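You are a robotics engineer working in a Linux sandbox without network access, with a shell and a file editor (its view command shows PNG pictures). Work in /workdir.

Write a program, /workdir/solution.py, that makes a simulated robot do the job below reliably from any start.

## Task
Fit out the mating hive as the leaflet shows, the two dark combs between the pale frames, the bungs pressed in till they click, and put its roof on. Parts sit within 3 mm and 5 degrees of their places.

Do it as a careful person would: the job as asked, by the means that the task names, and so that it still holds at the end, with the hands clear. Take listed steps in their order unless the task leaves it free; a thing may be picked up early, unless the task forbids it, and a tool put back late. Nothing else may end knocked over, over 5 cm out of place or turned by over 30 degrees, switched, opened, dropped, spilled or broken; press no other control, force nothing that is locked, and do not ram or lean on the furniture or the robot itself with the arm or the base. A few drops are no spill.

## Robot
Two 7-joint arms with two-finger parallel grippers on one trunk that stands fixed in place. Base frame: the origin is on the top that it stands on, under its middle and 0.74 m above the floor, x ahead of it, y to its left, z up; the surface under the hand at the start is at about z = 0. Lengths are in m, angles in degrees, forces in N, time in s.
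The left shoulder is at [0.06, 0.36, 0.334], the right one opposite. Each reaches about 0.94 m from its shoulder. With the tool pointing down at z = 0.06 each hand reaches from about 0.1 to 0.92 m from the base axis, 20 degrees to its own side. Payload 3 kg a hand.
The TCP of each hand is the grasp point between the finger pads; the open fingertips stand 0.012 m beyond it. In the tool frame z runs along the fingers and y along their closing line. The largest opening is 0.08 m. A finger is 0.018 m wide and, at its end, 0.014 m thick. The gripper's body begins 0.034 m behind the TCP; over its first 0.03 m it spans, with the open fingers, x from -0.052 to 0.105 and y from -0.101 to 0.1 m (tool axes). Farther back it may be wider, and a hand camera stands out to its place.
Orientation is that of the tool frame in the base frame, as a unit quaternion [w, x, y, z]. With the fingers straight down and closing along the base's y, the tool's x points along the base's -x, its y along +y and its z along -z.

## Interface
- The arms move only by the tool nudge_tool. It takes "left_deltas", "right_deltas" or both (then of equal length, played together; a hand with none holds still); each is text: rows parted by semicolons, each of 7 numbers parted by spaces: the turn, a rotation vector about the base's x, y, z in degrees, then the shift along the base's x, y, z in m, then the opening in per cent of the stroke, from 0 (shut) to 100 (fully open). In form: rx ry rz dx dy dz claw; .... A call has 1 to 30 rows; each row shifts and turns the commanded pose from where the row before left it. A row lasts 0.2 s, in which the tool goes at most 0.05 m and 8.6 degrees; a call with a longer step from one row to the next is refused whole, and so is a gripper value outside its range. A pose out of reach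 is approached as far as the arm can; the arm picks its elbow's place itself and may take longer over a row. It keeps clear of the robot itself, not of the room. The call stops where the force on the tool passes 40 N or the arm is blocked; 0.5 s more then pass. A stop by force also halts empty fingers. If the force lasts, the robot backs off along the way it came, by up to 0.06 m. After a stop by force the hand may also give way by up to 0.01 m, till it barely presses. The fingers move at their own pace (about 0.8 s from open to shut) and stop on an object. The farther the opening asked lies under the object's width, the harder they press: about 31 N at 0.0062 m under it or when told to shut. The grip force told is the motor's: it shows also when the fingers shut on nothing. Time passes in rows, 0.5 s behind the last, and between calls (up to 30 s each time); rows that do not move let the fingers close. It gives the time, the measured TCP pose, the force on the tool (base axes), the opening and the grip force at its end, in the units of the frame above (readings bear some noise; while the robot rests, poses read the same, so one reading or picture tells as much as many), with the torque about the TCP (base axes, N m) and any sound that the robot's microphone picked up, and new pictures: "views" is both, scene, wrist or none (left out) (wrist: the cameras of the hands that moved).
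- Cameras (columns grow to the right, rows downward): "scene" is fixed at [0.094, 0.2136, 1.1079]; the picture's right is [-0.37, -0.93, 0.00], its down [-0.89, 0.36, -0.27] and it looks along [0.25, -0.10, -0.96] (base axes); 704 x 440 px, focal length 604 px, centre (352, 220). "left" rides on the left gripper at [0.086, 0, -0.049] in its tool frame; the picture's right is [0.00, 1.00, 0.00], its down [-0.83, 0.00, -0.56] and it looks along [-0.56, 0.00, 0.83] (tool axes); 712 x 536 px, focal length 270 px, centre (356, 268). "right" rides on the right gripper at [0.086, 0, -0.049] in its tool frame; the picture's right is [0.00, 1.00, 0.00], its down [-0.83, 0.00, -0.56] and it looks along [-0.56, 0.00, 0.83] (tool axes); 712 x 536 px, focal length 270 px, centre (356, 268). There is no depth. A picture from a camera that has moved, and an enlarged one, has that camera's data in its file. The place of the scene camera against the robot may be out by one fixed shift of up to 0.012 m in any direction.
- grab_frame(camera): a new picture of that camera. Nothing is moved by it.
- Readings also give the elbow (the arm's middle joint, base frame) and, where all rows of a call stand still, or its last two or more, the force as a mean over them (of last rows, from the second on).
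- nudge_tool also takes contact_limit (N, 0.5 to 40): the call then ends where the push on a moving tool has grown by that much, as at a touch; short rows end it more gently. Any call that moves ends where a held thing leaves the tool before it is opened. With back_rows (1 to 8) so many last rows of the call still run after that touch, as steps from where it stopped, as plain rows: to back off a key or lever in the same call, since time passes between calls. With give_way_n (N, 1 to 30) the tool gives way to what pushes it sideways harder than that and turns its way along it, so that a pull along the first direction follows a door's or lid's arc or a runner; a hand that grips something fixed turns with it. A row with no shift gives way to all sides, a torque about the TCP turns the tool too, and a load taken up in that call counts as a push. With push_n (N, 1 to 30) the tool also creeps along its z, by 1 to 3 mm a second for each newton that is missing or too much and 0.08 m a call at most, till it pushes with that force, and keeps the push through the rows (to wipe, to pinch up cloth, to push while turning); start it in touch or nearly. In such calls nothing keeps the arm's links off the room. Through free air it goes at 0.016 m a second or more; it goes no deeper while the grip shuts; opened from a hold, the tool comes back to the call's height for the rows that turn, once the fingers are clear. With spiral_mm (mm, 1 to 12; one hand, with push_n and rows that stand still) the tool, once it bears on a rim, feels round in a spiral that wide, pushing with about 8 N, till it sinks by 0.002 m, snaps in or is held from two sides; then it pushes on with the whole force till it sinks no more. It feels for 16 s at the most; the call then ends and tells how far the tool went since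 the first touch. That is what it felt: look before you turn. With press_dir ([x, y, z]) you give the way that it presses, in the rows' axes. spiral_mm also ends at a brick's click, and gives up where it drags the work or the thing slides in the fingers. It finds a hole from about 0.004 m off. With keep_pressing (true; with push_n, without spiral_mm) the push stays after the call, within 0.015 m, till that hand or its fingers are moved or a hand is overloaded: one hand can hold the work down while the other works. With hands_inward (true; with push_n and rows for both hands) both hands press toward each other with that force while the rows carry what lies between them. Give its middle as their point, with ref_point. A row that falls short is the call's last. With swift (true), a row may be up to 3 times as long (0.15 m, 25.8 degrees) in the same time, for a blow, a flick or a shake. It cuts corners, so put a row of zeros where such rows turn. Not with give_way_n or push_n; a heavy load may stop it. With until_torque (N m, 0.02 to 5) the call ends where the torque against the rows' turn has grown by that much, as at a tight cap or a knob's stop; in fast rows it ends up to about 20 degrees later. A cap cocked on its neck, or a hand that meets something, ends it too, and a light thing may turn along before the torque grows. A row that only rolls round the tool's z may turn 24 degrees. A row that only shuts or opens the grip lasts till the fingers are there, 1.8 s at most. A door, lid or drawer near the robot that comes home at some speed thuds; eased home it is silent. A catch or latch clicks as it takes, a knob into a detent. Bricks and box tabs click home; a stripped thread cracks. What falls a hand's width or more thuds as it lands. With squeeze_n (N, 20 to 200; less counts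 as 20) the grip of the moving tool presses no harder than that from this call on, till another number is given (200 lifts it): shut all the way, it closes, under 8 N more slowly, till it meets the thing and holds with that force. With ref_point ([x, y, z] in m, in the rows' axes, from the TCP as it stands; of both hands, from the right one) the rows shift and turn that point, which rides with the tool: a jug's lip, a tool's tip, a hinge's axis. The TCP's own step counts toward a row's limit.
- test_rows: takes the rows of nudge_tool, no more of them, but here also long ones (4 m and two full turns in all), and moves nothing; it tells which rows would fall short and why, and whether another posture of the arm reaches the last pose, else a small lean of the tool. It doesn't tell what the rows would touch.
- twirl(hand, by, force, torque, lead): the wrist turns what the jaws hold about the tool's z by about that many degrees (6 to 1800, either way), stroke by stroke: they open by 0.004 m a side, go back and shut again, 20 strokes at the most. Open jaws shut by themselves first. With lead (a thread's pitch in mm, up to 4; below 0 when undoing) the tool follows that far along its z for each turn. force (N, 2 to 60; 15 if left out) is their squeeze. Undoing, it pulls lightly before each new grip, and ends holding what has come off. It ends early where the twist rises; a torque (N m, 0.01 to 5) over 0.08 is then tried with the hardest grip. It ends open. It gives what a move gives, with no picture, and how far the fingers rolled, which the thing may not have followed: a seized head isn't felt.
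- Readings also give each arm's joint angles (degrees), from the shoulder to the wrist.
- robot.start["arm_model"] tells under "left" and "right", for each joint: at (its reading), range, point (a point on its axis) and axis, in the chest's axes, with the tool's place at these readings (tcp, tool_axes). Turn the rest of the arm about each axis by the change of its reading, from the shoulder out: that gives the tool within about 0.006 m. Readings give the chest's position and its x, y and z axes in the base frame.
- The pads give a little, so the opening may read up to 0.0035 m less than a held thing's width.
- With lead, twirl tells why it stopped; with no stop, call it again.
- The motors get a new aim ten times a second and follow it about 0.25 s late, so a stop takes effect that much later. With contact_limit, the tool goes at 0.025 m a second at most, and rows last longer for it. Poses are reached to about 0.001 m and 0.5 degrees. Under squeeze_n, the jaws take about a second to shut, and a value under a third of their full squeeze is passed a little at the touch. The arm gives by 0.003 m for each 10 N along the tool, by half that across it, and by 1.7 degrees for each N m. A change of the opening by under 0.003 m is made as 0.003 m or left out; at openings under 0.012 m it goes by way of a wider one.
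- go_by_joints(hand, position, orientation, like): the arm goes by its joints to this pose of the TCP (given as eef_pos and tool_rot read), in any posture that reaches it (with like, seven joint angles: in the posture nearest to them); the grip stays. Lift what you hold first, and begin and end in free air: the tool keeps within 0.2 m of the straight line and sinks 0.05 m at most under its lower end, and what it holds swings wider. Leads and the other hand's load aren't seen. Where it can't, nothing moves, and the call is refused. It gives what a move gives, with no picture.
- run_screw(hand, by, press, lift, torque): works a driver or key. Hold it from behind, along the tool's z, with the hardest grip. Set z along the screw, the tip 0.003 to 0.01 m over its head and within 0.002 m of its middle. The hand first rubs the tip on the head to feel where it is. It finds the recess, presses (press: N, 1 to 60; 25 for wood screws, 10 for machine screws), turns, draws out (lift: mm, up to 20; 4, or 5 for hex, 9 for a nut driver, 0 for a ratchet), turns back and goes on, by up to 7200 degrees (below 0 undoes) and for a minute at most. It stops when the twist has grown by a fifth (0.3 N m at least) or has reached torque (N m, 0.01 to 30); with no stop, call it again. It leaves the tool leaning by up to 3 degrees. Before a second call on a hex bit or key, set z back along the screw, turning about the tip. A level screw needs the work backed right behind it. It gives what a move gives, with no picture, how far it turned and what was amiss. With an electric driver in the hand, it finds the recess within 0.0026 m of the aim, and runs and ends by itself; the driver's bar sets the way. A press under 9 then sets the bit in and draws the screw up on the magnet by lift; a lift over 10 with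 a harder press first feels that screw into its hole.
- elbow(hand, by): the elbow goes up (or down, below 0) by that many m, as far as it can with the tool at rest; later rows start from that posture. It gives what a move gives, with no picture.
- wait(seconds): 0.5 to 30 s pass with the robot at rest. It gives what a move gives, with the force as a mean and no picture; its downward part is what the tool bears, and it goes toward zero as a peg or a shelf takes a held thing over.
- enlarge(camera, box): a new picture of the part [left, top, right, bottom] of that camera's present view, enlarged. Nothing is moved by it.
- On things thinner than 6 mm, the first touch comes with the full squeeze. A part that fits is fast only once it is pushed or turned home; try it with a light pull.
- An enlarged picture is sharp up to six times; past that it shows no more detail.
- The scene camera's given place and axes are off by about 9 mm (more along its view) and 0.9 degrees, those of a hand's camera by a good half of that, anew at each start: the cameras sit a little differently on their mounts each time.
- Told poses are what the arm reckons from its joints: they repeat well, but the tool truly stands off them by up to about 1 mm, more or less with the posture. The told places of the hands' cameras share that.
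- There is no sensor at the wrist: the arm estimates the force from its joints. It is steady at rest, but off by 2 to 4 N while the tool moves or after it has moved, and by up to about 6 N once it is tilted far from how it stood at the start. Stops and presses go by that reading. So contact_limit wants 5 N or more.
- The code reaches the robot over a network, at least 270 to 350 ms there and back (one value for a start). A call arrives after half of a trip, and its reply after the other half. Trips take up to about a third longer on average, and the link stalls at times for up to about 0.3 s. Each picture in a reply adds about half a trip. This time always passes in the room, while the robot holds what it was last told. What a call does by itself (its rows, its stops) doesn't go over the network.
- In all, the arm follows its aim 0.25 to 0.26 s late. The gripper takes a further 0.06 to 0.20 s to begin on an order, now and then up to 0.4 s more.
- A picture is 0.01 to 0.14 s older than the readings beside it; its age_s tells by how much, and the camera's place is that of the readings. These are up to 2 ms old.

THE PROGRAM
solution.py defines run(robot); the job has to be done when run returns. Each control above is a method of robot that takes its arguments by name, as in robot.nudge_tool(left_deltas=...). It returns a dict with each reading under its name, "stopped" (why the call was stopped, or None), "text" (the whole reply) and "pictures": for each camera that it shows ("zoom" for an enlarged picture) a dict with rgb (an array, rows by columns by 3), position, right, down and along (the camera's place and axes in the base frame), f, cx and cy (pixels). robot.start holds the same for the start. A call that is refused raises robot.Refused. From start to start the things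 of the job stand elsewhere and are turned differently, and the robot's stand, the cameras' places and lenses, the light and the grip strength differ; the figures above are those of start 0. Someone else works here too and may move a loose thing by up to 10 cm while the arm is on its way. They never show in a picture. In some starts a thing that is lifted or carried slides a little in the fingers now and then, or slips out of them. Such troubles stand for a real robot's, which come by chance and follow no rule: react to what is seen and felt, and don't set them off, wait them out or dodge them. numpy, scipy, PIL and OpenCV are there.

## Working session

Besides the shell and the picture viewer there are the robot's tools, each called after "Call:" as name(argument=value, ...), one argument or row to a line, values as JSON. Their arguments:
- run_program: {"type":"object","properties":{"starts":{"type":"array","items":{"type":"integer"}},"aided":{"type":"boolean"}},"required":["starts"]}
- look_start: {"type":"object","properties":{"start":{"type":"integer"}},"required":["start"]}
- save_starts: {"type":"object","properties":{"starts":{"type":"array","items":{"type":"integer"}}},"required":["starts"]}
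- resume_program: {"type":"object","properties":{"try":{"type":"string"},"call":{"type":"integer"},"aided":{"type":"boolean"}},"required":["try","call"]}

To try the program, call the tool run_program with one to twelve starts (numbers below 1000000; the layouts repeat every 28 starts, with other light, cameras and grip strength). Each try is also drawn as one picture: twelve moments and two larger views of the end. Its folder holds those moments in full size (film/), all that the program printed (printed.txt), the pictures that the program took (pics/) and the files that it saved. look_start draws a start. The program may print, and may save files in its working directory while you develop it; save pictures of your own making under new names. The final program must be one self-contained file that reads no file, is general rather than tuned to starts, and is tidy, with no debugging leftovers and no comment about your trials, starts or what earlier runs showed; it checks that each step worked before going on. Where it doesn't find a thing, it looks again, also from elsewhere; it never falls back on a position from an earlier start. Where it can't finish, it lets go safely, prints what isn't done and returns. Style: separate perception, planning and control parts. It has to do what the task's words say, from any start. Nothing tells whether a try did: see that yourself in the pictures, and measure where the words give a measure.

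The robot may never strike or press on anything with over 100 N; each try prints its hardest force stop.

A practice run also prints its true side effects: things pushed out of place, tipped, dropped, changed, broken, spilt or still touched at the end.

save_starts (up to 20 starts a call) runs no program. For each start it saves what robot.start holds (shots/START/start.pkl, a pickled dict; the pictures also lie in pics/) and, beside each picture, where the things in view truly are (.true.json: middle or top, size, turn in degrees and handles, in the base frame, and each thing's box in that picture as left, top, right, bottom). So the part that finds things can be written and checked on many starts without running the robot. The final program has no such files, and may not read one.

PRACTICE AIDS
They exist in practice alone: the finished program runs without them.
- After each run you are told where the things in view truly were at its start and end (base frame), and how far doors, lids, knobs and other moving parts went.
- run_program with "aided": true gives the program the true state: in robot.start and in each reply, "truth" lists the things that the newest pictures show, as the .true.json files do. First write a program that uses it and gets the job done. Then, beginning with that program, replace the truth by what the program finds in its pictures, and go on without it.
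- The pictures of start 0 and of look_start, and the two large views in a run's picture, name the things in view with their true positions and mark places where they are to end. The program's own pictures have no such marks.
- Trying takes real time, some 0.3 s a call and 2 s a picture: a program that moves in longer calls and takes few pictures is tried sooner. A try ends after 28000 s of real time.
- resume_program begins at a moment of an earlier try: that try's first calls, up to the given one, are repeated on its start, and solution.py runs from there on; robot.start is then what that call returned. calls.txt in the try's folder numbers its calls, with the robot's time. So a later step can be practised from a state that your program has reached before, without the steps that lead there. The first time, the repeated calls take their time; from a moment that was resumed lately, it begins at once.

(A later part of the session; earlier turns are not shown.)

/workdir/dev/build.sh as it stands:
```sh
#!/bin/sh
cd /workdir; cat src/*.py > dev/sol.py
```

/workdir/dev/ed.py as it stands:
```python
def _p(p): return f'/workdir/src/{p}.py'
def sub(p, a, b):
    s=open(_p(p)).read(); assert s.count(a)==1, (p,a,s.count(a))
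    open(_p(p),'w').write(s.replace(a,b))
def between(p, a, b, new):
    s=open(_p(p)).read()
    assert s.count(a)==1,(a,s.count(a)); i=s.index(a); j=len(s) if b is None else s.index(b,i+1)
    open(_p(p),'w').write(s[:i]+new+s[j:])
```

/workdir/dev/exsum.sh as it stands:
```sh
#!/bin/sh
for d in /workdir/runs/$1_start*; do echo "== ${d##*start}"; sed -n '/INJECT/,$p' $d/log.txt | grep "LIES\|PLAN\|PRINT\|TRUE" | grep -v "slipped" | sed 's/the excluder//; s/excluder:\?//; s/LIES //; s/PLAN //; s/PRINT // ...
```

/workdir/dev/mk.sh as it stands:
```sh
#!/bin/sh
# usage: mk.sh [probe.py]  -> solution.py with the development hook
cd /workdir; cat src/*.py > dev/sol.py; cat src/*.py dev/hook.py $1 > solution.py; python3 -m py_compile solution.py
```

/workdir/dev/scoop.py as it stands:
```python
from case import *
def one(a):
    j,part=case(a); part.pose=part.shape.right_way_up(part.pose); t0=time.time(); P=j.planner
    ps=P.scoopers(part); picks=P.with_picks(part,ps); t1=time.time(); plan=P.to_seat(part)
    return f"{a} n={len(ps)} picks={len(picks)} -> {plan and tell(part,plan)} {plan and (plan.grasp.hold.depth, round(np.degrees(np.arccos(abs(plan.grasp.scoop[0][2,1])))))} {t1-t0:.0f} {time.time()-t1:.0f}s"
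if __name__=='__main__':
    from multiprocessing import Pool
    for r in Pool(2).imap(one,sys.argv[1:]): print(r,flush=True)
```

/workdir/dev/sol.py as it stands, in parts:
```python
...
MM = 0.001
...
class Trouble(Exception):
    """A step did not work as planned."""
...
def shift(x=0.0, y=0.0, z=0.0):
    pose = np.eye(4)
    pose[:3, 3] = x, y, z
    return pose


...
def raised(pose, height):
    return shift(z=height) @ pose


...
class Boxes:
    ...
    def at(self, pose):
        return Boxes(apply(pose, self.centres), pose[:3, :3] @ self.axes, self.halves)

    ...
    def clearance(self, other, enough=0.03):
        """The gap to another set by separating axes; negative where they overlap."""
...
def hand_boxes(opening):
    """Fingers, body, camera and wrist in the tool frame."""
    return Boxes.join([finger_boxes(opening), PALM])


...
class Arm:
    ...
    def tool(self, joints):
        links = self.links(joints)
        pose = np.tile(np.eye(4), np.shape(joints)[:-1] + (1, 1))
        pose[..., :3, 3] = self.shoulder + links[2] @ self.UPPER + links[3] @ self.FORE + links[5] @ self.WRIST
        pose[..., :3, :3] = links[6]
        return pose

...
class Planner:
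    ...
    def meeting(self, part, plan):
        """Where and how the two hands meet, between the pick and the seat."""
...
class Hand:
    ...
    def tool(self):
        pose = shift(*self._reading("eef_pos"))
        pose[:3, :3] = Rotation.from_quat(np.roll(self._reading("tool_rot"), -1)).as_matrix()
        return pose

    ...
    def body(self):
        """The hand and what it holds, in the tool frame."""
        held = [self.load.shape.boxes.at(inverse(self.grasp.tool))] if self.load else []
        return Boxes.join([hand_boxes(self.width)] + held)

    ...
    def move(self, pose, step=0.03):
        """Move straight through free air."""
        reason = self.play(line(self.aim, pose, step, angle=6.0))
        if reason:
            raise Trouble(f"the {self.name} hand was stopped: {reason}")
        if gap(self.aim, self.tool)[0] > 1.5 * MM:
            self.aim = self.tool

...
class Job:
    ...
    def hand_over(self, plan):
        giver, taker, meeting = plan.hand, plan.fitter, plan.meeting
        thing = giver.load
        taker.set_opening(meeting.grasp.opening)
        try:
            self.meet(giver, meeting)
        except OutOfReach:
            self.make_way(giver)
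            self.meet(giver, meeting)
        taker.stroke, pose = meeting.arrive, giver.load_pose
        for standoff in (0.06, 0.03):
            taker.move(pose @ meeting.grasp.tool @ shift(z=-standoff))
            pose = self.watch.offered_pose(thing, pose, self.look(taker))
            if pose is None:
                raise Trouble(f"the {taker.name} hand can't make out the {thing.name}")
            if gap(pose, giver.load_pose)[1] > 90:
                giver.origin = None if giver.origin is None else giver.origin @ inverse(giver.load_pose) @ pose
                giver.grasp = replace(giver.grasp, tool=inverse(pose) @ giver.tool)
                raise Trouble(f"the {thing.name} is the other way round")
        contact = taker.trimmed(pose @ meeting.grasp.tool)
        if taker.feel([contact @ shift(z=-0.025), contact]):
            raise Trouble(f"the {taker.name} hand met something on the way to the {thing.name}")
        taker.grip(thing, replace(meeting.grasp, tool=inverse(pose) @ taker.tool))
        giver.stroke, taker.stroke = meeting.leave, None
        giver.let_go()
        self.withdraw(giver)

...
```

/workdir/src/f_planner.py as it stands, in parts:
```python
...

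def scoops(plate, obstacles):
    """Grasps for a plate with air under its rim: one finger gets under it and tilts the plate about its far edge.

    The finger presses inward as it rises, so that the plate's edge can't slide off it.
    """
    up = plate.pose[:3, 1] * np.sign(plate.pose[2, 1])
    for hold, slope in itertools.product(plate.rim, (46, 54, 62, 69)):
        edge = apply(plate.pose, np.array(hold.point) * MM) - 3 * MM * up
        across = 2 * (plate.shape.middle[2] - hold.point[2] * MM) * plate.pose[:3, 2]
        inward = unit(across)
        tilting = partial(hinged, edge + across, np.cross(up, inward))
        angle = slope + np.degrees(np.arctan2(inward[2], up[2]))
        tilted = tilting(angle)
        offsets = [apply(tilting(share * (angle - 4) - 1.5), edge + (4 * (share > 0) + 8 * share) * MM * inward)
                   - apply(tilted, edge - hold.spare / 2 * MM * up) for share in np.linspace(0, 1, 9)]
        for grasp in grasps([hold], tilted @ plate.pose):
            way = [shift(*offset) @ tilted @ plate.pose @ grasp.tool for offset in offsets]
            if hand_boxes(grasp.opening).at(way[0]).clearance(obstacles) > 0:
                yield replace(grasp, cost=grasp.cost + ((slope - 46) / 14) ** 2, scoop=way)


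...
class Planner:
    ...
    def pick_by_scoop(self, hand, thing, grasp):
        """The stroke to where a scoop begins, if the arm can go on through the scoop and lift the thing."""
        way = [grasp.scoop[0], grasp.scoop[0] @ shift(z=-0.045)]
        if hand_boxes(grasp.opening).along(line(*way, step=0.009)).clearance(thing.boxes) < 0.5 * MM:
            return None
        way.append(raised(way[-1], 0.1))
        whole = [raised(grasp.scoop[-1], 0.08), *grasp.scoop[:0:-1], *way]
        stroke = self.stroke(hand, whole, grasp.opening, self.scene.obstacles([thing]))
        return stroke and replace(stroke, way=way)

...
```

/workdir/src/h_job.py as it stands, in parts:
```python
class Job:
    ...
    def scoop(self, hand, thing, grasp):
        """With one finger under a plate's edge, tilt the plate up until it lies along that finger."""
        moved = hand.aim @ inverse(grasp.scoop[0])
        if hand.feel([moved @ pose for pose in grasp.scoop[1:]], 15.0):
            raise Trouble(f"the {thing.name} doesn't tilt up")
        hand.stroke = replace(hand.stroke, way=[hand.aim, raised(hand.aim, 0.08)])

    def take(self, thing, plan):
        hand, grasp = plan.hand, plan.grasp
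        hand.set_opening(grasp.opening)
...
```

```bash
cd /workdir && cat > dev/e1.py <<'EOF'
from ed import *
sub('f_planner', '''def scoops(plate, obstacles):''', '''def toward_lower_finger(tool, distance):
    return tool @ shift(y=-np.sign(tool[2, 1]) * distance)


def scoops(plate, obstacles):''')
sub('f_planner', '''        whole = [raised(grasp.scoop[-1], 0.08), *grasp.scoop[:0:-1], *way]
''', '''        end = toward_lower_finger(grasp.scoop[-1], 0.03)
        whole = [raised(end, 0.08), end, *grasp.scoop[:0:-1], *way]
''')
sub('h_job', '''        """With one finger under a plate's edge, tilt the plate up until it lies along that finger."""
''', '''        """Tilt a plate up until it lies along the finger under its edge, and bring the other finger near to that."""
''')
sub('h_job', '''            raise Trouble(f"the {thing.name} doesn't tilt up")
''', '''            raise Trouble(f"the {thing.name} doesn't tilt up")
        while hand.opening > 0.02:
            hand.opening -= 0.015
            hand.move(toward_lower_finger(hand.aim, 0.0075))
''')
EOF
dev/py e1.py; sh dev/build.sh; time dev/py scoop.py $(cat /tmp/sc.txt) 043/1051:47 043/1052:45 043/1059:46 043/1063:47
```

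```text
040/1045:47 n=32 picks=18 -> None None 4 7s
040/1046:47 n=0 picks=0 -> None None 2 5s
040/1047:45 n=0 picks=0 -> None None 1 4s
040/1050:45 n=2 picks=1 -> None None 1 4s
040/1051:47 n=160 picks=125 -> fit excluder right cost 3.0 (0, 0, 0) w6 MEET  (15, 54) 11 20s
040/1052:45 n=0 picks=0 -> None None 1 3s
031/1008:107 n=160 picks=58 -> fit excluder right cost 9.8 (20, 0, 112) w6   (9, 55) 6 1s
031/1026:147 n=0 picks=0 -> None None 1 5s
042/1047:45 n=160 picks=29 -> fit excluder left cost 7.4 (20, 0, 112) w6   (9, 49) 4 2s
042/1050:45 n=52 picks=32 -> fit excluder right cost 8.5 (-20, 0, 112) w6   (9, 63) 3 2s
042/1051:47 n=28 picks=18 -> fit excluder right cost 10.2 (-60, 0, 112) w6 MEET  (15, 69) 2 13s
042/1052:45 n=52 picks=18 -> fit excluder left cost 11.9 (-60, 0, 112) w6 MEET  (9, 62) 4 15s
043/1051:47 n=40 picks=28 -> fit excluder right cost 9.0 (60, 0, 112) w6 MEET  (15, 62) 2 17s
043/1052:45 n=18 picks=6 -> None None 2 5s
043/1059:46 n=160 picks=45 -> fit excluder right cost 5.3 (-20, 0, 112) w6   (15, 46) 6 3s
043/1063:47 n=160 picks=104 -> fit excluder left cost 5.8 (20, 0, 112) w6   (15, 62) 10 5s
real	1m37.288s
user	2m14.320s
sys	0m0.439s
```

```bash
cd /workdir && sed -n '/def clearance/,/^$/p' src/a_geometry.py; sed -n '/def with_hand_overs/,/def next_move/p' src/f_planner.py; cat dev/fake.py | head -40
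```

```text
    def clearance(self, other, enough=0.03):
        """The gap to another set by separating axes; negative where they overlap."""
        offsets = other.centres[None] - self.centres[:, None]
        reach = [np.einsum("bij,bj->bi", np.abs(s.axes), s.halves) for s in (self, other)]
        mine, theirs = np.nonzero((np.abs(offsets) - reach[0][:, None] - reach[1][None]).max(2) < enough)
        if not len(mine):
            return enough
        a, b = self.axes[mine].transpose(0, 2, 1), other.axes[theirs].transpose(0, 2, 1)
        crossed = np.cross(a[:, :, None], b[:, None]).reshape(-1, 9, 3)
        crossed = np.where(np.linalg.norm(crossed, axis=2, keepdims=True) < 1e-6, a[:, :1], crossed)
        axes = unit(np.concatenate([a, b, crossed], axis=1))
        apart = np.abs(axes @ offsets[mine, theirs][..., None])
        apart -= np.abs(axes @ self.axes[mine]) @ self.halves[mine][..., None]
        apart -= np.abs(axes @ other.axes[theirs]) @ other.halves[theirs][..., None]
        return min(enough, apart.max(axis=(1, 2)).min())

    def with_hand_overs(self, part, plans, least_gap):
        """Those of some transfers that leave room for the other hand to take the part and go on to the seat."""
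        takers = [(end, hand_boxes(end.grasp.opening).at(end.grasp.tool)) for end in self.takers(part)]
        results = []
        for plan in plans:
            giver = hand_boxes(plan.grasp.opening).at(plan.grasp.tool)
            rooms = [(giver.clearance(taker), end) for end, taker in takers if end.hand is not plan.hand]
            options = [(0.5 * end.cost + 3 * np.exp(-room / 0.008), end) for room, end in rooms if room > least_gap]
            if options:
                cost, end = min(options, key=lambda option: option[0])
                results.append(replace(plan, place=end.place, target=end.target, cost=plan.cost + cost,
                                       meeting=Meeting(end.hand, end.grasp)))
        return results

    def meeting_poses(self, part, plan):
        """Poses of a part in free air, with penalties, in which each hand comes from its own side."""
        pits, places, given, taken = self.scene.pits(part), [], plan.grasp.tool, plan.meeting.grasp.tool
        ends = np.array([plan.hand.arm.tool(plan.outset), plan.place.entry])[:, :3, 3]
        for x, y in itertools.product((0.29, 0.36, 0.43, 0.5, 0.57), np.arange(-0.35, 0.36, 0.07)):
            place = np.array([x, y, self.CARRY_HEIGHT])
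            penalty = 3 * np.exp(-max(pits.distance(place[None])[0], 0) / 0.03) + 3 * np.hypot(x - 0.45, y)
            places.append((penalty + 3 * np.linalg.norm(ends - place, axis=1).sum(), penalty, shift(*place)))
        across, up = unit(given[:3, 2] - taken[:3, 2]), -given[:3, 2] - taken[:3, 2]
        opposed = np.linalg.norm(up) < 0.7
        up = unit(np.cross(across, taken[:3, 1]) if opposed else up)
        local = inverse(shift(*part.shape.middle) @ from_axes(across, up))
        turns = itertools.product(range(0, 360, 45) if opposed else (0, 30, -30), (0, 15, -15), (0, -30, 30))
        turns = [turn("z", swing + 90 - 90 * plan.fitter.side) @ turn("x", lean) @ turn("y", roll)
                 for roll, lean, swing in turns]
        places = [entry[1:] for entry in sorted(places, key=lambda entry: entry[0])[:7]] + [(3, shift(0.45, 0, 0.32))]
        return [(penalty, place @ spin @ local) for penalty, place in places for spin in turns]

    def meeting(self, part, plan):
        """Where and how the two hands meet, between the pick and the seat."""
        giver, taker, given, taken = plan.hand, plan.fitter, plan.grasp, plan.meeting.grasp
        tolls, options = (self.toll(giver, part, plan.outset), self.toll(taker, part, plan.place.path[-1])), []
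        for penalty, pose in self.meeting_poses(part, plan):
            postures = giver.arm.easy_postures(pose @ given.tool), taker.arm.easy_postures(pose @ taken.tool)
            if all(map(len, postures)):
                one, two = (hand.arm.strain(some) + toll(some)
                            for hand, some, toll in zip((giver, taker), postures, tolls))
                options.append((penalty + one.min() + two.min(), penalty, pose, postures[0][one.argmin()]))
        obstacles, best, least = self.scene.obstacles([part]), None, np.inf
        for bound, penalty, pose, held in sorted(options, key=lambda option: option[0]):
            if least < bound + 1:
                break
            give, take = ([pose @ grasp.tool, pose @ grasp.tool @ shift(z=-0.08)] for grasp in (given, taken))
            arrive = self.stroke(taker, take, taken.opening, obstacles, tolls[1], held)
            leave = arrive and self.stroke(giver, give, given.opening, obstacles, tolls[0], arrive.path[0])
            if leave and penalty + arrive.cost + leave.cost < least:
                best, least = Meeting(taker, taken, arrive, leave), penalty + arrive.cost + leave.cost
        return best

    # ----- making room

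    def next_move(self, part):
# kinematic dry run of the whole job on the truth: finds route / planning troubles
from plan import *
import sol, io, contextlib
class FakeLink:
    def __init__(s): s.reply=dict(START); s.clicks=0
class KinHand(Hand):
    def __init__(s,link,name,rng):
        s.q=np.array(START[name+'_joint angles']); s.w=.08; s.rng=rng; s.link=link; s.name=name
        s.arm=Arm(START['arm_model'][name],np.array(START['chest position'])); s.moves=0
        s.side=np.sign(s.arm.shoulder[1]); s.camera=Camera(); s.mount=inverse(toolpose(START,name))@camera_pose(START['pictures'][name])
        s.aim,s.opening=s.tool,.08; s.load=s.grasp=s.origin=s.stroke=None
    tool=property(lambda s:s.arm.tool(s.q)); joints=property(lambda s:s.q); width=property(lambda s:s.w); holds_on=property(lambda s:True)
    def go(s,posture,tool=None):
        s.q=posture if tool is None else s.arm.follow(posture[None],[tool]*3)[0,-1]; s.aim=s.tool; s.moves+=1
    def play(s,poses,**o):
        s.q=s.arm.follow(s.q[None],poses)[0,-1]; s.aim=poses[-1]; s.w=s.opening
        if (s.q<s.arm.limits[:,0]-1).any() or (s.q>s.arm.limits[:,1]+1).any(): print('LIMIT',s.name,s.q.round())
        if o.get('contact_limit')==5.0: s.q=s.arm.follow(s.q[None],[raised(s.aim,.006)])[0,-1]; s.aim=s.tool; return 'touch'
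        if o.get('contact_limit')==24.0: s.link.clicks+=1
        if o.get('contact_limit')==6.0 and s.load:
            low=s.load.shape.boxes.at(s.load_pose).corners()[:,2].min()
            if low<-.002: s.q=s.arm.follow(s.q[None],[raised(s.aim,.003)])[0,-1]; s.aim=s.tool; return 'touch'
    def grip(s,thing,grasp): Hand.grip(s,thing,grasp); s.w=grasp.hold.width*MM
    def look(s,other): return None
class FakeWatch:
    def follow(s,*a): return True
    def notice_changes(s,*a): return []
    def steady_pose(s,thing,*a): return thing.pose
    def free_pose(s,shape,guesses,*a): return guesses[0]
    def offered_pose(s,shape,guess,view): return guess
    def find(s,*a): return False
def make_job(sc,seed=0):
    rng=np.random.default_rng(seed); j=Job.__new__(Job); j.link=FakeLink(); j.scene=sc; j.attempts=[]
    j.hands=[KinHand(j.link,h,rng) for h in HANDS]; j.planner=Planner(sc,j.hands); j.watch=FakeWatch(); j.survey=lambda:None
    for h in j.hands: h.go(j.planner.rest(h))
    return j
def one(a):
    s,seed=a; rng=np.random.default_rng(seed); sc=full_scene(s); sc.centre=sc.centre*[1,1,0]
    if s==16: sc.gate.pose=shift(.469,-.018,.012)@turn('z',-13+90)@turn('y',90)@shift(.01,0,-.05)
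    if sc.leaflet.pose is None: sc.leaflet.pose=shift(*sc.centre)@shift(.313,0,0)@turn("y",33)
```

```bash
cd /workdir && cat > dev/e1.py <<'EOF'
from ed import *
sub('h_job', '''            taker.move(pose @ meeting.grasp.tool @ shift(z=-standoff))
''', '''            goal = pose @ meeting.grasp.tool
            if taker.body.at(goal).clearance(hand_boxes(giver.width).at(giver.tool)) < -2 * MM:
                raise Trouble(f"the {thing.name} has shifted so far that the hands would touch")
            taker.move(goal @ shift(z=-standoff))
''')
EOF
dev/py e1.py; sh dev/build.sh; sh dev/mk.sh dev/inject_ex.py; python3 -m pyflakes dev/sol.py 2>&1 | head; awk 'length>120' src/*.py | head -3; cp -r src src_044; (nohup dev/py fake.py 5 > /tmp/fake5.txt 2>&1 &)
```

```text
python3.13: No module named pyflakes
```

Call:
run_program(
  starts=[1047,1050,1051,1052,1059,1063,1046,1045,1079,1080],
  aided=true,
)

```text
start 1047: the program ran to its end; ended at 173 s after 68 calls; force stops 0; side effects: none; picture: runs/044_start1047/film.png
truly, at the start (base frame, m): foundation frame middle [0.487, 0.52, 0.058], turned -78.0 degrees; comb frame middle [0.504, 0.442, 0.058], turned -78.0 degrees; comb frame middle [0.512, 0.403, 0.058], turned -78.0 degrees; foundation frame middle [0.496, 0.481, 0.058], turned -78.0 degrees; queen excluder middle [0.521, 0.364, 0.064], turned -78.0 degrees; entrance gate middle [0.27, 0.493, 0.004], turned -145.0 degrees; syrup feeder middle [0.273, 0.316, 0.053], turned -91.0 degrees; crown board middle [0.174, -0.146, 0.013], turned 171.0 degrees; hive roof middle [0.524, 0.013, 0.032], turned -90.0 degrees; cork bung middle [0.366, 0.417, 0.012], turned -87.0 degrees; cork bung middle [0.371, 0.51, 0.012], turned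 122.0 degrees; leaflet middle [0.737, 0.132, 0.133], turned -90.0 degrees; frame rack middle [0.508, 0.423, 0.014], turned -78.0 degrees; mating hive middle [0.307, 0.1, 0.069], turned -90.0 degrees
truly, at the end (base frame, m): foundation frame middle [0.487, 0.521, 0.058], turned -78.0 degrees; comb frame middle [0.504, 0.442, 0.058], turned -78.0 degrees; comb frame middle [0.512, 0.403, 0.058], turned -78.0 degrees; foundation frame middle [0.495, 0.482, 0.058], turned -78.0 degrees; queen excluder middle [0.325, 0.058, 0.068], turned -90.0 degrees; entrance gate middle [0.27, 0.493, 0.004], turned -145.0 degrees; syrup feeder middle [0.273, 0.316, 0.053], turned -91.0 degrees; crown board middle [0.174, -0.146, 0.013], turned 171.0 degrees; hive roof middle [0.524, 0.013, 0.032], turned -90.0 degrees; cork bung middle [0.366, 0.417, 0.012], turned -87.0 degrees; cork bung middle [0.371, 0.51, 0.012], turned 122.0 degrees; mating hive middle [0.307, 0.1, 0.069], turned -90.0 degrees
excluder: the excluder slipped out of the left hand
END True

start 1050: the program ran to its end; ended at 480 s after 122 calls; force stops 0; side effects: none; picture: runs/044_start1050/film.png
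truly, at the start (base frame, m): foundation frame middle [0.478, 0.343, 0.058], turned -91.0 degrees; comb frame middle [0.476, 0.263, 0.058], turned -91.0 degrees; comb frame middle [0.475, 0.223, 0.058], turned -91.0 degrees; foundation frame middle [0.477, 0.303, 0.058], turned -91.0 degrees; queen excluder middle [0.475, 0.183, 0.064], turned -91.0 degrees; entrance gate middle [0.158, 0.175, 0.004], turned -45.0 degrees; syrup feeder middle [0.45, 0.041, 0.053], turned 100.0 degrees; crown board middle [0.239, -0.385, 0.013], turned -92.0 degrees; hive roof middle [0.444, -0.343, 0.032], turned -86.0 degrees; cork bung middle [0.345, 0.191, 0.012], turned -116.0 degrees; cork bung middle [0.299, 0.34, 0.012], turned 42.0 degrees; leaflet middle [0.676, -0.033, 0.133], turned -88.0 degrees; frame rack middle [0.476, 0.243, 0.014], turned -91.0 degrees
truly, at the end (base frame, m): foundation frame middle [0.478, 0.343, 0.058], turned -91.0 degrees; comb frame middle [0.476, 0.263, 0.058], turned -91.0 degrees; comb frame middle [0.475, 0.223, 0.058], turned -91.0 degrees; foundation frame middle [0.477, 0.303, 0.058], turned -91.0 degrees; queen excluder middle [0.279, 0.266, 0.003], turned 44.0 degrees; entrance gate middle [0.158, 0.175, 0.004], turned -45.0 degrees; syrup feeder middle [0.45, 0.041, 0.053], turned 100.0 degrees; crown board middle [0.239, -0.385, 0.013], turned -92.0 degrees; hive roof middle [0.444, -0.343, 0.032], turned -86.0 degrees; cork bung middle [0.48, -0.098, 0.012], turned -115.0 degrees; cork bung middle [0.302, 0.434, 0.012], turned -39.0 degrees; frame rack middle [0.476, 0.243, 0.014], turned -91.0 degrees
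excluder: the excluder slipped out of the left hand
excluder: the second bung is not where it was
excluder: there is no way to take the excluder to its seat
excluder: there is no way to take the excluder to its seat
excluder: there is no way to take the excluder to its seat
FAILED the excluder could not be fitted at None
END False

start 1051: the program ran to its end; ended at 405 s after 110 calls; force stops 0; side effects: none; picture: runs/044_start1051/film.png
truly, at the start (base frame, m): foundation frame middle [0.467, 0.177, 0.058], turned -95.0 degrees; comb frame middle [0.461, 0.097, 0.058], turned -95.0 degrees; comb frame middle [0.457, 0.058, 0.058], turned -95.0 degrees; foundation frame middle [0.464, 0.137, 0.058], turned -95.0 degrees; queen excluder middle [0.454, 0.018, 0.064], turned -95.0 degrees; entrance gate middle [0.461, -0.201, 0.004], turned -86.0 degrees; syrup feeder middle [0.195, -0.002, 0.053], turned -167.0 degrees; crown board middle [0.18, -0.562, 0.013], turned 140.0 degrees; hive roof middle [0.468, -0.574, 0.032], turned -85.0 degrees; cork bung middle [0.291, 0.058, 0.012], turned 143.0 degrees; cork bung middle [0.299, 0.168, 0.012], turned -118.0 degrees; mating hive middle [0.258, -0.25, 0.069], turned -90.0 degrees; leaflet middle [0.684, -0.25, 0.133], turned -90.0 degrees; frame rack middle [0.459, 0.078, 0.014], turned -95.0 degrees
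truly, at the end (base frame, m): foundation frame middle [0.467, 0.177, 0.058], turned -95.0 degrees; comb frame middle [0.461, 0.098, 0.058], turned -95.0 degrees; comb frame middle [0.457, 0.058, 0.058], turned -95.0 degrees; foundation frame middle [0.464, 0.138, 0.058], turned -95.0 degrees; queen excluder middle [0.486, -0.142, 0.013], turned -128.0 degrees; entrance gate middle [0.461, -0.202, 0.004], turned -81.0 degrees; syrup feeder middle [0.195, -0.002, 0.053], turned -167.0 degrees; crown board middle [0.18, -0.562, 0.013], turned 140.0 degrees; hive roof middle [0.468, -0.574, 0.032], turned -85.0 degrees; cork bung middle [0.291, 0.058, 0.012], turned 143.0 degrees; cork bung middle [0.299, 0.168, 0.012], turned -118.0 degrees
excluder: the excluder slipped out of the left hand
excluder: the right hand missed the excluder
excluder: there is no way to take the excluder to its seat
excluder: there is no way to take the excluder to its seat
excluder: there is no way to take the excluder to its seat
FAILED the excluder could not be fitted at None
END False

start 1052: the program ran to its end; ended at 193 s after 73 calls; force stops 0; side effects: none; picture: runs/044_start1052/film.png
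truly, at the start (base frame, m): foundation frame middle [0.547, 0.427, 0.058], turned -110.0 degrees; comb frame middle [0.52, 0.352, 0.058], turned -110.0 degrees; comb frame middle [0.506, 0.315, 0.058], turned -110.0 degrees; foundation frame middle [0.533, 0.39, 0.058], turned -110.0 degrees; queen excluder middle [0.493, 0.277, 0.064], turned -110.0 degrees; entrance gate middle [0.469, -0.018, 0.012], turned -13.0 degrees; syrup feeder middle [0.548, -0.038, 0.053], turned 170.0 degrees; crown board middle [0.269, -0.227, 0.013], turned 0.0 degrees; hive roof middle [0.511, -0.348, 0.032], turned -90.0 degrees; cork bung middle [0.373, 0.231, 0.012], turned -69.0 degrees; cork bung middle [0.264, 0.353, 0.012], turned -93.0 degrees; mating hive middle [0.308, 0.0, 0.069], turned -90.0 degrees; frame rack middle [0.513, 0.333, 0.014], turned -110.0 degrees; leaflet middle [0.734, 0.0, 0.133], turned -90.0 degrees
truly, at the end (base frame, m): foundation frame middle [0.547, 0.428, 0.058], turned -110.0 degrees; comb frame middle [0.52, 0.353, 0.058], turned -110.0 degrees; comb frame middle [0.506, 0.315, 0.058], turned -110.0 degrees; foundation frame middle [0.534, 0.39, 0.058], turned -110.0 degrees; queen excluder middle [0.313, -0.046, 0.068], turned 89.0 degrees; entrance gate middle [0.469, -0.018, 0.012], turned -13.0 degrees; syrup feeder middle [0.548, -0.038, 0.053], turned 170.0 degrees; crown board middle [0.269, -0.227, 0.013], turned 0.0 degrees; hive roof middle [0.511, -0.348, 0.032], turned -90.0 degrees; cork bung middle [0.373, 0.231, 0.012], turned -69.0 degrees; cork bung middle [0.264, 0.353, 0.012], turned -93.0 degrees; mating hive middle [0.296, -0.003, 0.069], turned -91.0 degrees
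excluder: the excluder slipped out of the left hand
END True

start 1059: the program ran to its end; ended at 627 s after 186 calls; force stops 0; side effects: none; picture: runs/044_start1059/film.png
truly, at the start (base frame, m): foundation frame middle [0.523, 0.196, 0.058], turned -92.0 degrees; comb frame middle [0.52, 0.116, 0.058], turned -92.0 degrees; comb frame middle [0.519, 0.076, 0.058], turned -92.0 degrees; foundation frame middle [0.522, 0.156, 0.058], turned -92.0 degrees; queen excluder middle [0.518, 0.036, 0.064], turned -92.0 degrees; entrance gate middle [0.483, -0.177, 0.004], turned 173.0 degrees; syrup feeder middle [0.231, 0.036, 0.053], turned -52.0 degrees; crown board middle [0.233, -0.519, 0.013], turned -171.0 degrees; hive roof middle [0.527, -0.492, 0.032], turned -90.0 degrees; cork bung middle [0.36, 0.072, 0.012], turned 55.0 degrees; cork bung middle [0.336, 0.183, 0.012], turned -105.0 degrees; leaflet middle [0.732, -0.151, 0.133], turned -89.0 degrees; mating hive middle [0.308, -0.2, 0.069], turned -90.0 degrees; frame rack middle [0.52, 0.096, 0.014], turned -92.0 degrees
truly, at the end (base frame, m): foundation frame middle [0.528, 0.175, 0.058], turned -94.0 degrees; comb frame middle [0.523, 0.095, 0.058], turned -94.0 degrees; comb frame middle [0.521, 0.055, 0.058], turned -94.0 degrees; foundation frame middle [0.526, 0.135, 0.058], turned -94.0 degrees; queen excluder middle [0.326, -0.242, 0.068], turned 90.0 degrees; entrance gate middle [0.493, -0.183, 0.004], turned 175.0 degrees; syrup feeder middle [0.231, 0.036, 0.053], turned -52.0 degrees; crown board middle [0.233, -0.519, 0.013], turned -171.0 degrees; hive roof middle [0.527, -0.492, 0.032], turned -90.0 degrees; cork bung middle [0.36, 0.072, 0.012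], turned 55.0 degrees; cork bung middle [0.336, 0.183, 0.012], turned -105.0 degrees; mating hive middle [0.308, -0.2, 0.069], turned -90.0 degrees; leaflet middle [0.732, -0.151, 0.133], turned -89.0 degrees
excluder: the excluder slipped out of the left hand
excluder: the right hand missed the excluder
excluder: the rack is not where it was
excluder: the gate is not where it was
excluder: the second comb is not where it was
END True

start 1063: the program ran to its end; ended at 252 s after 65 calls; force stops 0; side effects: none; picture: runs/044_start1063/film.png
truly, at the start (base frame, m): foundation frame middle [0.42, 0.163, 0.058], turned -82.0 degrees; comb frame middle [0.431, 0.084, 0.058], turned -82.0 degrees; comb frame middle [0.437, 0.044, 0.058], turned -82.0 degrees; foundation frame middle [0.426, 0.124, 0.058], turned -82.0 degrees; queen excluder middle [0.442, 0.005, 0.064], turned -82.0 degrees; entrance gate middle [0.465, -0.201, 0.004], turned -123.0 degrees; syrup feeder middle [0.426, -0.299, 0.053], turned -178.0 degrees; crown board middle [0.197, -0.529, 0.013], turned -12.0 degrees; hive roof middle [0.47, -0.526, 0.032], turned -93.0 degrees; cork bung middle [0.206, -0.028, 0.012], turned -109.0 degrees; cork bung middle [0.179, 0.04, 0.012], turned -87.0 degrees; leaflet middle [0.684, -0.25, 0.133], turned -90.0 degrees; frame rack middle [0.434, 0.064, 0.014], turned -82.0 degrees; mating hive middle [0.258, -0.25, 0.069], turned -90.0 degrees
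truly, at the end (base frame, m): foundation frame middle [0.42, 0.163, 0.058], turned -82.0 degrees; comb frame middle [0.431, 0.084, 0.058], turned -82.0 degrees; comb frame middle [0.436, 0.047, 0.058], turned -82.0 degrees; foundation frame middle [0.425, 0.124, 0.058], turned -82.0 degrees; queen excluder middle [0.449, 0.002, 0.069], turned -82.0 degrees; entrance gate middle [0.465, -0.201, 0.004], turned -123.0 degrees; syrup feeder middle [0.426, -0.299, 0.053], turned -178.0 degrees; crown board middle [0.197, -0.529, 0.013], turned -12.0 degrees; hive roof middle [0.47, -0.526, 0.032], turned -93.0 degrees; cork bung middle [0.206, -0.028, 0.012], turned -109.0 degrees; cork bung middle [0.179, 0.04, 0.012], turned -87.0 degrees
excluder: the excluder slipped out of the left hand
excluder: there is no way to take the excluder to its seat
excluder: there is no way to take the excluder to its seat
excluder: there is no way to take the excluder to its seat
FAILED the excluder could not be fitted at None
END False

start 1046: the program ran to its end; ended at 370 s after 100 calls; force stops 0; side effects: none; picture: runs/044_start1046/film.png
truly, at the start (base frame, m): foundation frame middle [0.446, 0.168, 0.058], turned -74.0 degrees; comb frame middle [0.468, 0.091, 0.058], turned -74.0 degrees; comb frame middle [0.478, 0.052, 0.058], turned -74.0 degrees; foundation frame middle [0.457, 0.129, 0.058], turned -74.0 degrees; queen excluder middle [0.489, 0.013, 0.064], turned -74.0 degrees; entrance gate middle [0.194, -0.01, 0.004], turned 167.0 degrees; syrup feeder middle [0.42, -0.251, 0.053], turned 171.0 degrees; crown board middle [0.243, -0.543, 0.013], turned -79.0 degrees; hive roof middle [0.469, -0.534, 0.032], turned -87.0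 degrees; cork bung middle [0.346, 0.021, 0.012], turned -90.0 degrees; cork bung middle [0.275, 0.028, 0.012], turned -75.0 degrees; leaflet middle [0.684, -0.25, 0.133], turned -90.0 degrees; frame rack middle [0.473, 0.071, 0.014], turned -74.0 degrees; mating hive middle [0.258, -0.25, 0.069], turned -90.0 degrees
truly, at the end (base frame, m): foundation frame middle [0.446, 0.168, 0.058], turned -74.0 degrees; comb frame middle [0.468, 0.091, 0.058], turned -74.0 degrees; comb frame middle [0.478, 0.052, 0.058], turned -74.0 degrees; foundation frame middle [0.457, 0.129, 0.058], turned -74.0 degrees; queen excluder middle [0.47, -0.157, 0.003], turned -102.0 degrees; entrance gate middle [0.194, -0.01, 0.004], turned 167.0 degrees; crown board middle [0.243, -0.543, 0.013], turned -79.0 degrees; hive roof middle [0.469, -0.534, 0.032], turned -87.0 degrees; cork bung middle [0.346, 0.021, 0.012], turned -90.0 degrees; cork bung middle [0.275, 0.028, 0.012], turned -75.0 degrees
excluder: the excluder slipped out of the left hand
excluder: there is no way to take the excluder to its seat
excluder: there is no way to take the excluder to its seat
excluder: there is no way to take the excluder to its seat
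FAILED the excluder could not be fitted at None
END False

start 1045: the program ran to its end; ended at 197 s after 72 calls; force stops 0; side effects: none; picture: runs/044_start1045/film.png
truly, at the start (base frame, m): foundation frame middle [0.461, 0.159, 0.058], turned -81.0 degrees; comb frame middle [0.474, 0.08, 0.058], turned -81.0 degrees; comb frame middle [0.48, 0.041, 0.058], turned -81.0 degrees; foundation frame middle [0.468, 0.12, 0.058], turned -81.0 degrees; queen excluder middle [0.486, 0.001, 0.064], turned -81.0 degrees; entrance gate middle [0.552, -0.29, 0.004], turned 1.0 degrees; syrup feeder middle [0.437, -0.241, 0.053], turned -156.0 degrees; crown board middle [0.194, -0.519, 0.013], turned 12.0 degrees; hive roof middle [0.469, -0.553, 0.032], turned -95.0 degrees; cork bung middle [0.335, -0.025, 0.012], turned -98.0 degrees; cork bung middle [0.254, 0.058, 0.012], turned -32.0 degrees; frame rack middle [0.477, 0.061, 0.014], turned -81.0 degrees; mating hive middle [0.258, -0.25, 0.069], turned -90.0 degrees; leaflet middle [0.684, -0.25, 0.133], turned -90.0 degrees
truly, at the end (base frame, m): foundation frame middle [0.461, 0.16, 0.058], turned -81.0 degrees; comb frame middle [0.474, 0.081, 0.058], turned -81.0 degrees; comb frame middle [0.48, 0.041, 0.058], turned -81.0 degrees; foundation frame middle [0.468, 0.12, 0.058], turned -81.0 degrees; queen excluder middle [0.275, -0.292, 0.068], turned -90.0 degrees; entrance gate middle [0.552, -0.29, 0.004], turned 1.0 degrees; syrup feeder middle [0.437, -0.241, 0.053], turned -156.0 degrees; crown board middle [0.194, -0.519, 0.013], turned 12.0 degrees; hive roof middle [0.469, -0.553, 0.032], turned -95.0 degrees; cork bung middle [0.335, -0.025, 0.012], turned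 -98.0 degrees; cork bung middle [0.254, 0.058, 0.012], turned -32.0 degrees; mating hive middle [0.257, -0.25, 0.069], turned -90.0 degrees; leaflet middle [0.684, -0.25, 0.133], turned -90.0 degrees
excluder: the excluder slipped out of the left hand
END True

start 1079: the program ran to its end; ended at 192 s after 72 calls; force stops 0; side effects: none; picture: runs/044_start1079/film.png
truly, at the start (base frame, m): foundation frame middle [0.467, 0.177, 0.058], turned -95.0 degrees; comb frame middle [0.461, 0.098, 0.058], turned -95.0 degrees; comb frame middle [0.457, 0.058, 0.058], turned -95.0 degrees; foundation frame middle [0.464, 0.137, 0.058], turned -95.0 degrees; queen excluder middle [0.454, 0.018, 0.064], turned -95.0 degrees; entrance gate middle [0.461, -0.201, 0.004], turned -86.0 degrees; syrup feeder middle [0.195, -0.002, 0.053], turned -167.0 degrees; crown board middle [0.18, -0.562, 0.013], turned 140.0 degrees; hive roof middle [0.468, -0.573, 0.032], turned -85.0 degrees; cork bung middle [0.291, 0.058, 0.012], turned 143.0 degrees; cork bung middle [0.299, 0.168, 0.012], turned -118.0 degrees; leaflet middle [0.684, -0.25, 0.133], turned -90.0 degrees; mating hive middle [0.258, -0.25, 0.069], turned -90.0 degrees; frame rack middle [0.459, 0.078, 0.014], turned -95.0 degrees
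truly, at the end (base frame, m): foundation frame middle [0.467, 0.177, 0.058], turned -95.0 degrees; comb frame middle [0.461, 0.098, 0.058], turned -95.0 degrees; comb frame middle [0.457, 0.058, 0.058], turned -95.0 degrees; foundation frame middle [0.464, 0.138, 0.058], turned -95.0 degrees; queen excluder middle [0.274, -0.292, 0.068], turned -90.0 degrees; entrance gate middle [0.461, -0.201, 0.004], turned -86.0 degrees; syrup feeder middle [0.195, -0.002, 0.053], turned -167.0 degrees; crown board middle [0.18, -0.562, 0.013], turned 140.0 degrees; hive roof middle [0.468, -0.573, 0.032], turned -85.0 degrees; cork bung middle [0.291, 0.058, 0.012], turned 143.0 degrees; mating hive middle [0.258, -0.25, 0.069], turned -90.0 degrees; leaflet middle [0.684, -0.25, 0.133], turned -90.0 degrees
excluder: the excluder slipped out of the left hand
END True

start 1080: the program ran to its end; ended at 229 s after 62 calls; force stops 0; side effects: none; picture: runs/044_start1080/film.png
truly, at the start (base frame, m): foundation frame middle [0.547, 0.427, 0.058], turned -110.0 degrees; comb frame middle [0.52, 0.352, 0.058], turned -110.0 degrees; comb frame middle [0.506, 0.315, 0.058], turned -110.0 degrees; foundation frame middle [0.533, 0.39, 0.058], turned -110.0 degrees; queen excluder middle [0.493, 0.277, 0.064], turned -110.0 degrees; entrance gate middle [0.469, -0.018, 0.012], turned -13.0 degrees; syrup feeder middle [0.548, -0.038, 0.053], turned 170.0 degrees; crown board middle [0.269, -0.227, 0.013], turned 0.0 degrees; hive roof middle [0.511, -0.348, 0.032], turned -90.0 degrees; cork bung middle [0.373, 0.231, 0.012], turned -69.0 degrees; cork bung middle [0.264, 0.353, 0.012], turned -93.0 degrees; mating hive middle [0.308, 0.0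, 0.069], turned -90.0 degrees; leaflet middle [0.734, 0.0, 0.133], turned -90.0 degrees; frame rack middle [0.513, 0.333, 0.014], turned -110.0 degrees
truly, at the end (base frame, m): foundation frame middle [0.547, 0.428, 0.058], turned -110.0 degrees; comb frame middle [0.52, 0.352, 0.058], turned -110.0 degrees; comb frame middle [0.506, 0.315, 0.058], turned -110.0 degrees; foundation frame middle [0.533, 0.39, 0.058], turned -110.0 degrees; queen excluder middle [0.465, 0.154, 0.007], turned 70.0 degrees; entrance gate middle [0.469, -0.018, 0.012], turned -13.0 degrees; syrup feeder middle [0.548, -0.038, 0.053], turned 170.0 degrees; crown board middle [0.269, -0.227, 0.013], turned 0.0 degrees; hive roof middle [0.511, -0.348, 0.032], turned -90.0 degrees; cork bung middle [0.373, 0.231, 0.012], turned -69.0 degrees; cork bung middle [0.264, 0.353, 0.012], turned -93.0 degrees; frame rack middle [0.513, 0.333, 0.014], turned -110.0 degrees
excluder: the excluder slipped out of the left hand
excluder: there is no way to take the excluder to its seat
excluder: there is no way to take the excluder to its seat
excluder: there is no way to take the excluder to its seat
FAILED the excluder could not be fitted at None
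END False
```

```bash
cd /workdir; for d in runs/044_start*; do echo "== ${d##*start}"; sed -n '/INJECT/,$p' $d/log.txt | grep "LIES\|PLAN\|PRINT\|TRUE" | grep -v "slipped out" | sed 's/the excluder//; s/excluder:\?//; s/LIES //; s/PLAN //; s/PRINT //; s/ \+/ /g; s/ w6 / /; s/ [0-9.]*s$//; s/ d=\[.*//; s/cost //; s/\.\([] ]\)/\1/g' | tr '\n' '|' | cut -c1-800; echo; done; tail -5 /tmp/fake5.txt | cut -c1-200
```

```text
== 1045
 #47 mid [477 -31 84] up [-0 -0 1]|fit left 3.1 tilt 0 (0, 0, 102)|END True|

== 1046
 #47 mid [ 462 -128 4] up [-0 -1 0.01]|relay feeder left 4.2 tilt 15 (0, 0, 100) w12| #67 mid [ 462 -128 4] up [-0 -1 0.01]|slide left 0.8| #82 mid [ 471 -157 3] up [-0 -1 0.01]| there is no way to take to its seat| #91 mid [ 470 -156 4] up [-0 1 -0.02]| there is no way to take to its seat| #99 mid [ 470 -157 4] up [-0 1 -0.01]| there is no way to take to its seat|FAILED could not be fitted at None|END False|

== 1047
 #45 mid [436 301 58] up [-0 0 1]|fit left 3.5 tilt 0 (0, 0, 102)|END True|

== 1050
 #45 mid [272 265 4] up [-0 -1 0]|slide right 1.5| #62 mid [263 293 4] up [-0 -1 -0.01]|relay second bung right 3.8 tilt -0 (0, 0, 15) w34| the second bung is not where it was| #66 mid [263 293 4] up [-0 -1 -0.01]|relay second bung left 4.4 tilt 15 (0, 0, 15) w34| #86 mid [263 293 4] up [-0 -1 -0.01]|slide right 1.6| #103 mid [278 267 4] up [-0 -1 -0.01]| there is no way to take to its seat| #113 mid [279 267 4] up [0 1 0]| there is no way to take to its seat| #121 mid [279 267 4] up [-0 -1 -0.01]| there is no way to take to its seat|FAILED could not be fitted at None|END False|

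== 1051
 #47 mid [ 441 -125 20] up [-0.06 0.97 0.23]|slide left 0.7| #78 mid [ 482 -148 15] up [0.01 0.98 0.22]|fit right 13.8 tilt -15 (60, 0, 112) MEET|TRUE before c=[ 482 -148 14] tilt=78 z=[0.0, 0.029] depth 9 slope 69.0|TRUE after c=[ 486 -142 13] tilt=79 z=[0.0, 0.027] want [ 505 -121 40]| the right hand missed | #93 mid [ 481 -149 15] up [-0 0.98 0.21]| there is no way to take to its seat| #101 mid [ 486 -142 14] up [ 0 -0.98 0.19]| there is no way to take to its seat| #109 mid [ 486 -142 14] up [ 0 -0.98 0.19]| there is no way to take to its seat|FAILED could not be fitted at None|END False|

== 1052
 #45 mid [475 155 26] up [0.01 0.91 0.4 ]|fit left 5.6 tilt -16 (20, 0, 112)|TRUE before c=[475 156 25] tilt=66 z=[0.0, 0.05] depth 15 slope 62.0|TRUE after c=[481 177 48] tilt=34 z=[-0.001, 0.096] want [485 182 39]|END True|

== 1059
 #46 mid [534 -6 31] up [-0.01 1 0.01]|fit right 3.3 tilt 0 (-20, 0, 0) MEET|TRUE before c=[535 -5 31] tilt=90 z=[0.028, 0.034] depth 15 slope 54.0|TRUE after c=[535 20 62] tilt=160 z=[0.008, 0.116] want [537 26 67]| the right hand missed | #61 mid [534 -5 31] up [ 0 1 -0]|fit right 3.2 tilt 0 (-20, 0, 0) MEET| the rack is not where it was| #100 mid [534 16 61] up [-0 -0.34 0.94]|fit left 1.9 tilt 0 (0, 0, 102)| the gate is not where it was| #131 mid [535 16 62] up [ 0 -0.33 0.94]|slide left 0.7| the second comb is not where it was| #162 mid [535 15 62] up [-0.01 -0.33 0.95]|fit left 1.9 tilt -0 (0, 0, 102)|END True|

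== 1063
 #47 mid [449 2 70] up [ 0 -0.67 0.74]| there is no way to take to its seat| #56 mid [450 2 69] up [-0 -0.67 0.75]| there is no way to take to its seat| #64 mid [449 4 68] up [ 0 -0.71 0.71]| there is no way to take to its seat|FAILED could not be fitted at None|END False|

== 1079
 #47 mid [395 -89 72] up [ 0.23 -0 0.97]|fit left 3.5 tilt 2 (0, 0, 102)|END True|

== 1080
 #45 mid [465 154 8] up [0.02 1 0.06]| there is no way to take to its seat| #53 mid [465 154 9] up [-0.03 1 -0.06]| there is no way to take to its seat| #61 mid [465 154 9] up [-0.02 1 -0.06]| there is no way to take to its seat|FAILED could not be fitted at None|END False|

23 121s go=53 first pale frame: there is no way to take the first pale frame to its seat | first pale frame: the first pale frame isn't found | first pale frame: the first pale frame isn't found | Sto
24 114s go=57 first pale frame: there is no way to take the first pale frame to its seat | first pale frame: the first pale frame isn't found | first pale frame: the first pale frame isn't found | Sto
25 115s go=50 first pale frame: there is no way to take the first pale frame to its seat | first pale frame: the first pale frame isn't found | first pale frame: the first pale frame isn't found | Sto
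26 93s go=55 first pale frame: there is no way to take the first pale frame to its seat | first pale frame: the first pale frame isn't found | first pale frame: the first pale frame isn't found | Stop
27 202s go=58 first pale frame: there is no way to take the first pale frame to its seat | first pale frame: the first pale frame isn't found | first pale frame: the first pale frame isn't found | Sto
```

```bash
cd /workdir && cut -c1-160 /tmp/fake5.txt | head -30; sed -n '40,70p' dev/fake.py; sed -n '/def half_turns/,/def full/p' src/b_things.py | head -30; cat dev/build.sh
```

```text
0 111s go=59 first pale frame: there is no way to take the first pale frame to its seat | first pale frame: the first pale frame isn't found | first pale frame:
1 89s go=53 first pale frame: there is no way to take the first pale frame to its seat | first pale frame: the first pale frame isn't found | first pale frame: 
2 85s go=53 first pale frame: there is no way to take the first pale frame to its seat | first pale frame: the first pale frame isn't found | first pale frame: 
3 406s go=52 first pale frame: there is no way to take the first pale frame to its seat | first pale frame: the first pale frame isn't found | first pale frame:
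4 624s go=57 first pale frame: there is no way to take the first pale frame to its seat | first pale frame: the first pale frame isn't found | first pale frame:
5 855s go=60 first pale frame: there is no way to take the first pale frame to its seat | first pale frame: the first pale frame isn't found | first pale frame:
6 206s go=52 first pale frame: there is no way to take the first pale frame to its seat | first pale frame: the first pale frame isn't found | first pale frame:
7 406s go=57 first pale frame: there is no way to take the first pale frame to its seat | first pale frame: the first pale frame isn't found | first pale frame:
8 196s go=61 first pale frame: there is no way to take the first pale frame to its seat | first pale frame: the first pale frame isn't found | first pale frame:
9 309s go=61 first pale frame: there is no way to take the first pale frame to its seat | first pale frame: the first pale frame isn't found | first pale frame:
10 207s go=59 first pale frame: there is no way to take the first pale frame to its seat | first pale frame: the first pale frame isn't found | first pale frame
11 138s go=60 first pale frame: there is no way to take the first pale frame to its seat | first pale frame: the first pale frame isn't found | first pale frame
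12 149s go=53 first pale frame: there is no way to take the first pale frame to its seat | first pale frame: the first pale frame isn't found | first pale frame
13 69s go=54 first pale frame: there is no way to take the first pale frame to its seat | first pale frame: the first pale frame isn't found | first pale frame:
14 244s go=59 first pale frame: there is no way to take the first pale frame to its seat | first pale frame: the first pale frame isn't found | first pale frame
15 191s go=57 first pale frame: there is no way to take the first pale frame to its seat | first pale frame: the first pale frame isn't found | first pale frame
16 120s go=57 first pale frame: there is no way to take the first pale frame to its seat | first pale frame: the first pale frame isn't found | first pale frame
17 97s go=54 first pale frame: there is no way to take the first pale frame to its seat | first pale frame: the first pale frame isn't found | first pale frame:
18 93s go=58 first pale frame: there is no way to take the first pale frame to its seat | first pale frame: the first pale frame isn't found | first pale frame:
19 94s go=57 first pale frame: there is no way to take the first pale frame to its seat | first pale frame: the first pale frame isn't found | first pale frame:
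20 89s go=54 first pale frame: there is no way to take the first pale frame to its seat | first pale frame: the first pale frame isn't found | first pale frame:
21 124s go=55 first pale frame: there is no way to take the first pale frame to its seat | first pale frame: the first pale frame isn't found | first pale frame
22 150s go=62 first pale frame: there is no way to take the first pale frame to its seat | first pale frame: the first pale frame isn't found | first pale frame
23 121s go=53 first pale frame: there is no way to take the first pale frame to its seat | first pale frame: the first pale frame isn't found | first pale frame
24 114s go=57 first pale frame: there is no way to take the first pale frame to its seat | first pale frame: the first pale frame isn't found | first pale frame
25 115s go=50 first pale frame: there is no way to take the first pale frame to its seat | first pale frame: the first pale frame isn't found | first pale frame
26 93s go=55 first pale frame: there is no way to take the first pale frame to its seat | first pale frame: the first pale frame isn't found | first pale frame:
27 202s go=58 first pale frame: there is no way to take the first pale frame to its seat | first pale frame: the first pale frame isn't found | first pale frame
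    if sc.leaflet.pose is None: sc.leaflet.pose=shift(*sc.centre)@shift(.313,0,0)@turn("y",33)
    for t in sc.things: t.pose=shift(*rng.normal(0,.0007,2))@t.pose@turn('z',rng.normal(0,.2))
    j=make_job(sc,seed); out=io.StringIO(); t0=time.time(); j.sits_right=lambda *a:True
    with contextlib.redirect_stdout(out): j.run()
    return f"{s} {time.time()-t0:.0f}s go={sum(h.moves for h in j.hands)} "+out.getvalue().replace('The hive is fitted out.','OK').replace('\n',' | ')[:600]
if __name__=='__main__':
    from multiprocessing import Pool
    seed=int(sys.argv[1])
    for r in Pool(2).imap(one,[(s,seed) for s in list(map(int,sys.argv[2:])) or range(28)]): print(r,flush=True)
    def half_turns(self, pose):
        """The poses that fill the same outline as this one but differ from it."""
        axes = (X, Y, Z) if self.symmetry == 1 else () if self is EXCLUDER else (X,)
        return [pose @ hinged(self.middle, axis, 180) for axis in axes]

    def turned_like(self, pose, other):
        """Of the poses that are the same as one by its symmetry, the nearest to another. A bung is round."""
        angles = range(0, 360, 3 if self is BUNG else 360 // self.symmetry)
        return min((pose @ turn("z", angle) for angle in angles), key=lambda option: gap(option, other)[1])

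    def right_way_up(self, pose):
        """The excluder is the same either way up."""
        return pose @ hinged(self.middle, X, 180) if self is EXCLUDER and pose[2, 2] < -0.1 else pose

    @cached_property
    def skin(self):
        *faces, areas = columns(self.faces)
        chosen = np.searchsorted(np.cumsum(areas), spread(0, areas.sum(), areas.sum() / 240))
        points, normals, materials = (column[chosen] for column in faces)
        exposure = [~self.screens.hide(self.middle + 0.35 * unit(np.array(direction)), points + MM * normals)
                    for direction in itertools.product(range(-3, 4), repeat=3)]
        return Skin(points, normals, materials, np.reshape(exposure, (7, 7, 7, -1)))


HIVE_RIM = 137
GROOVE = -42
NOTCHES = (-16, 20, 56, 92)
HOLES = (-75, 75)
IN_RACK = [shift(z=8 * MM)]

#!/bin/sh
cd /workdir; cat src/*.py > dev/sol.py
```

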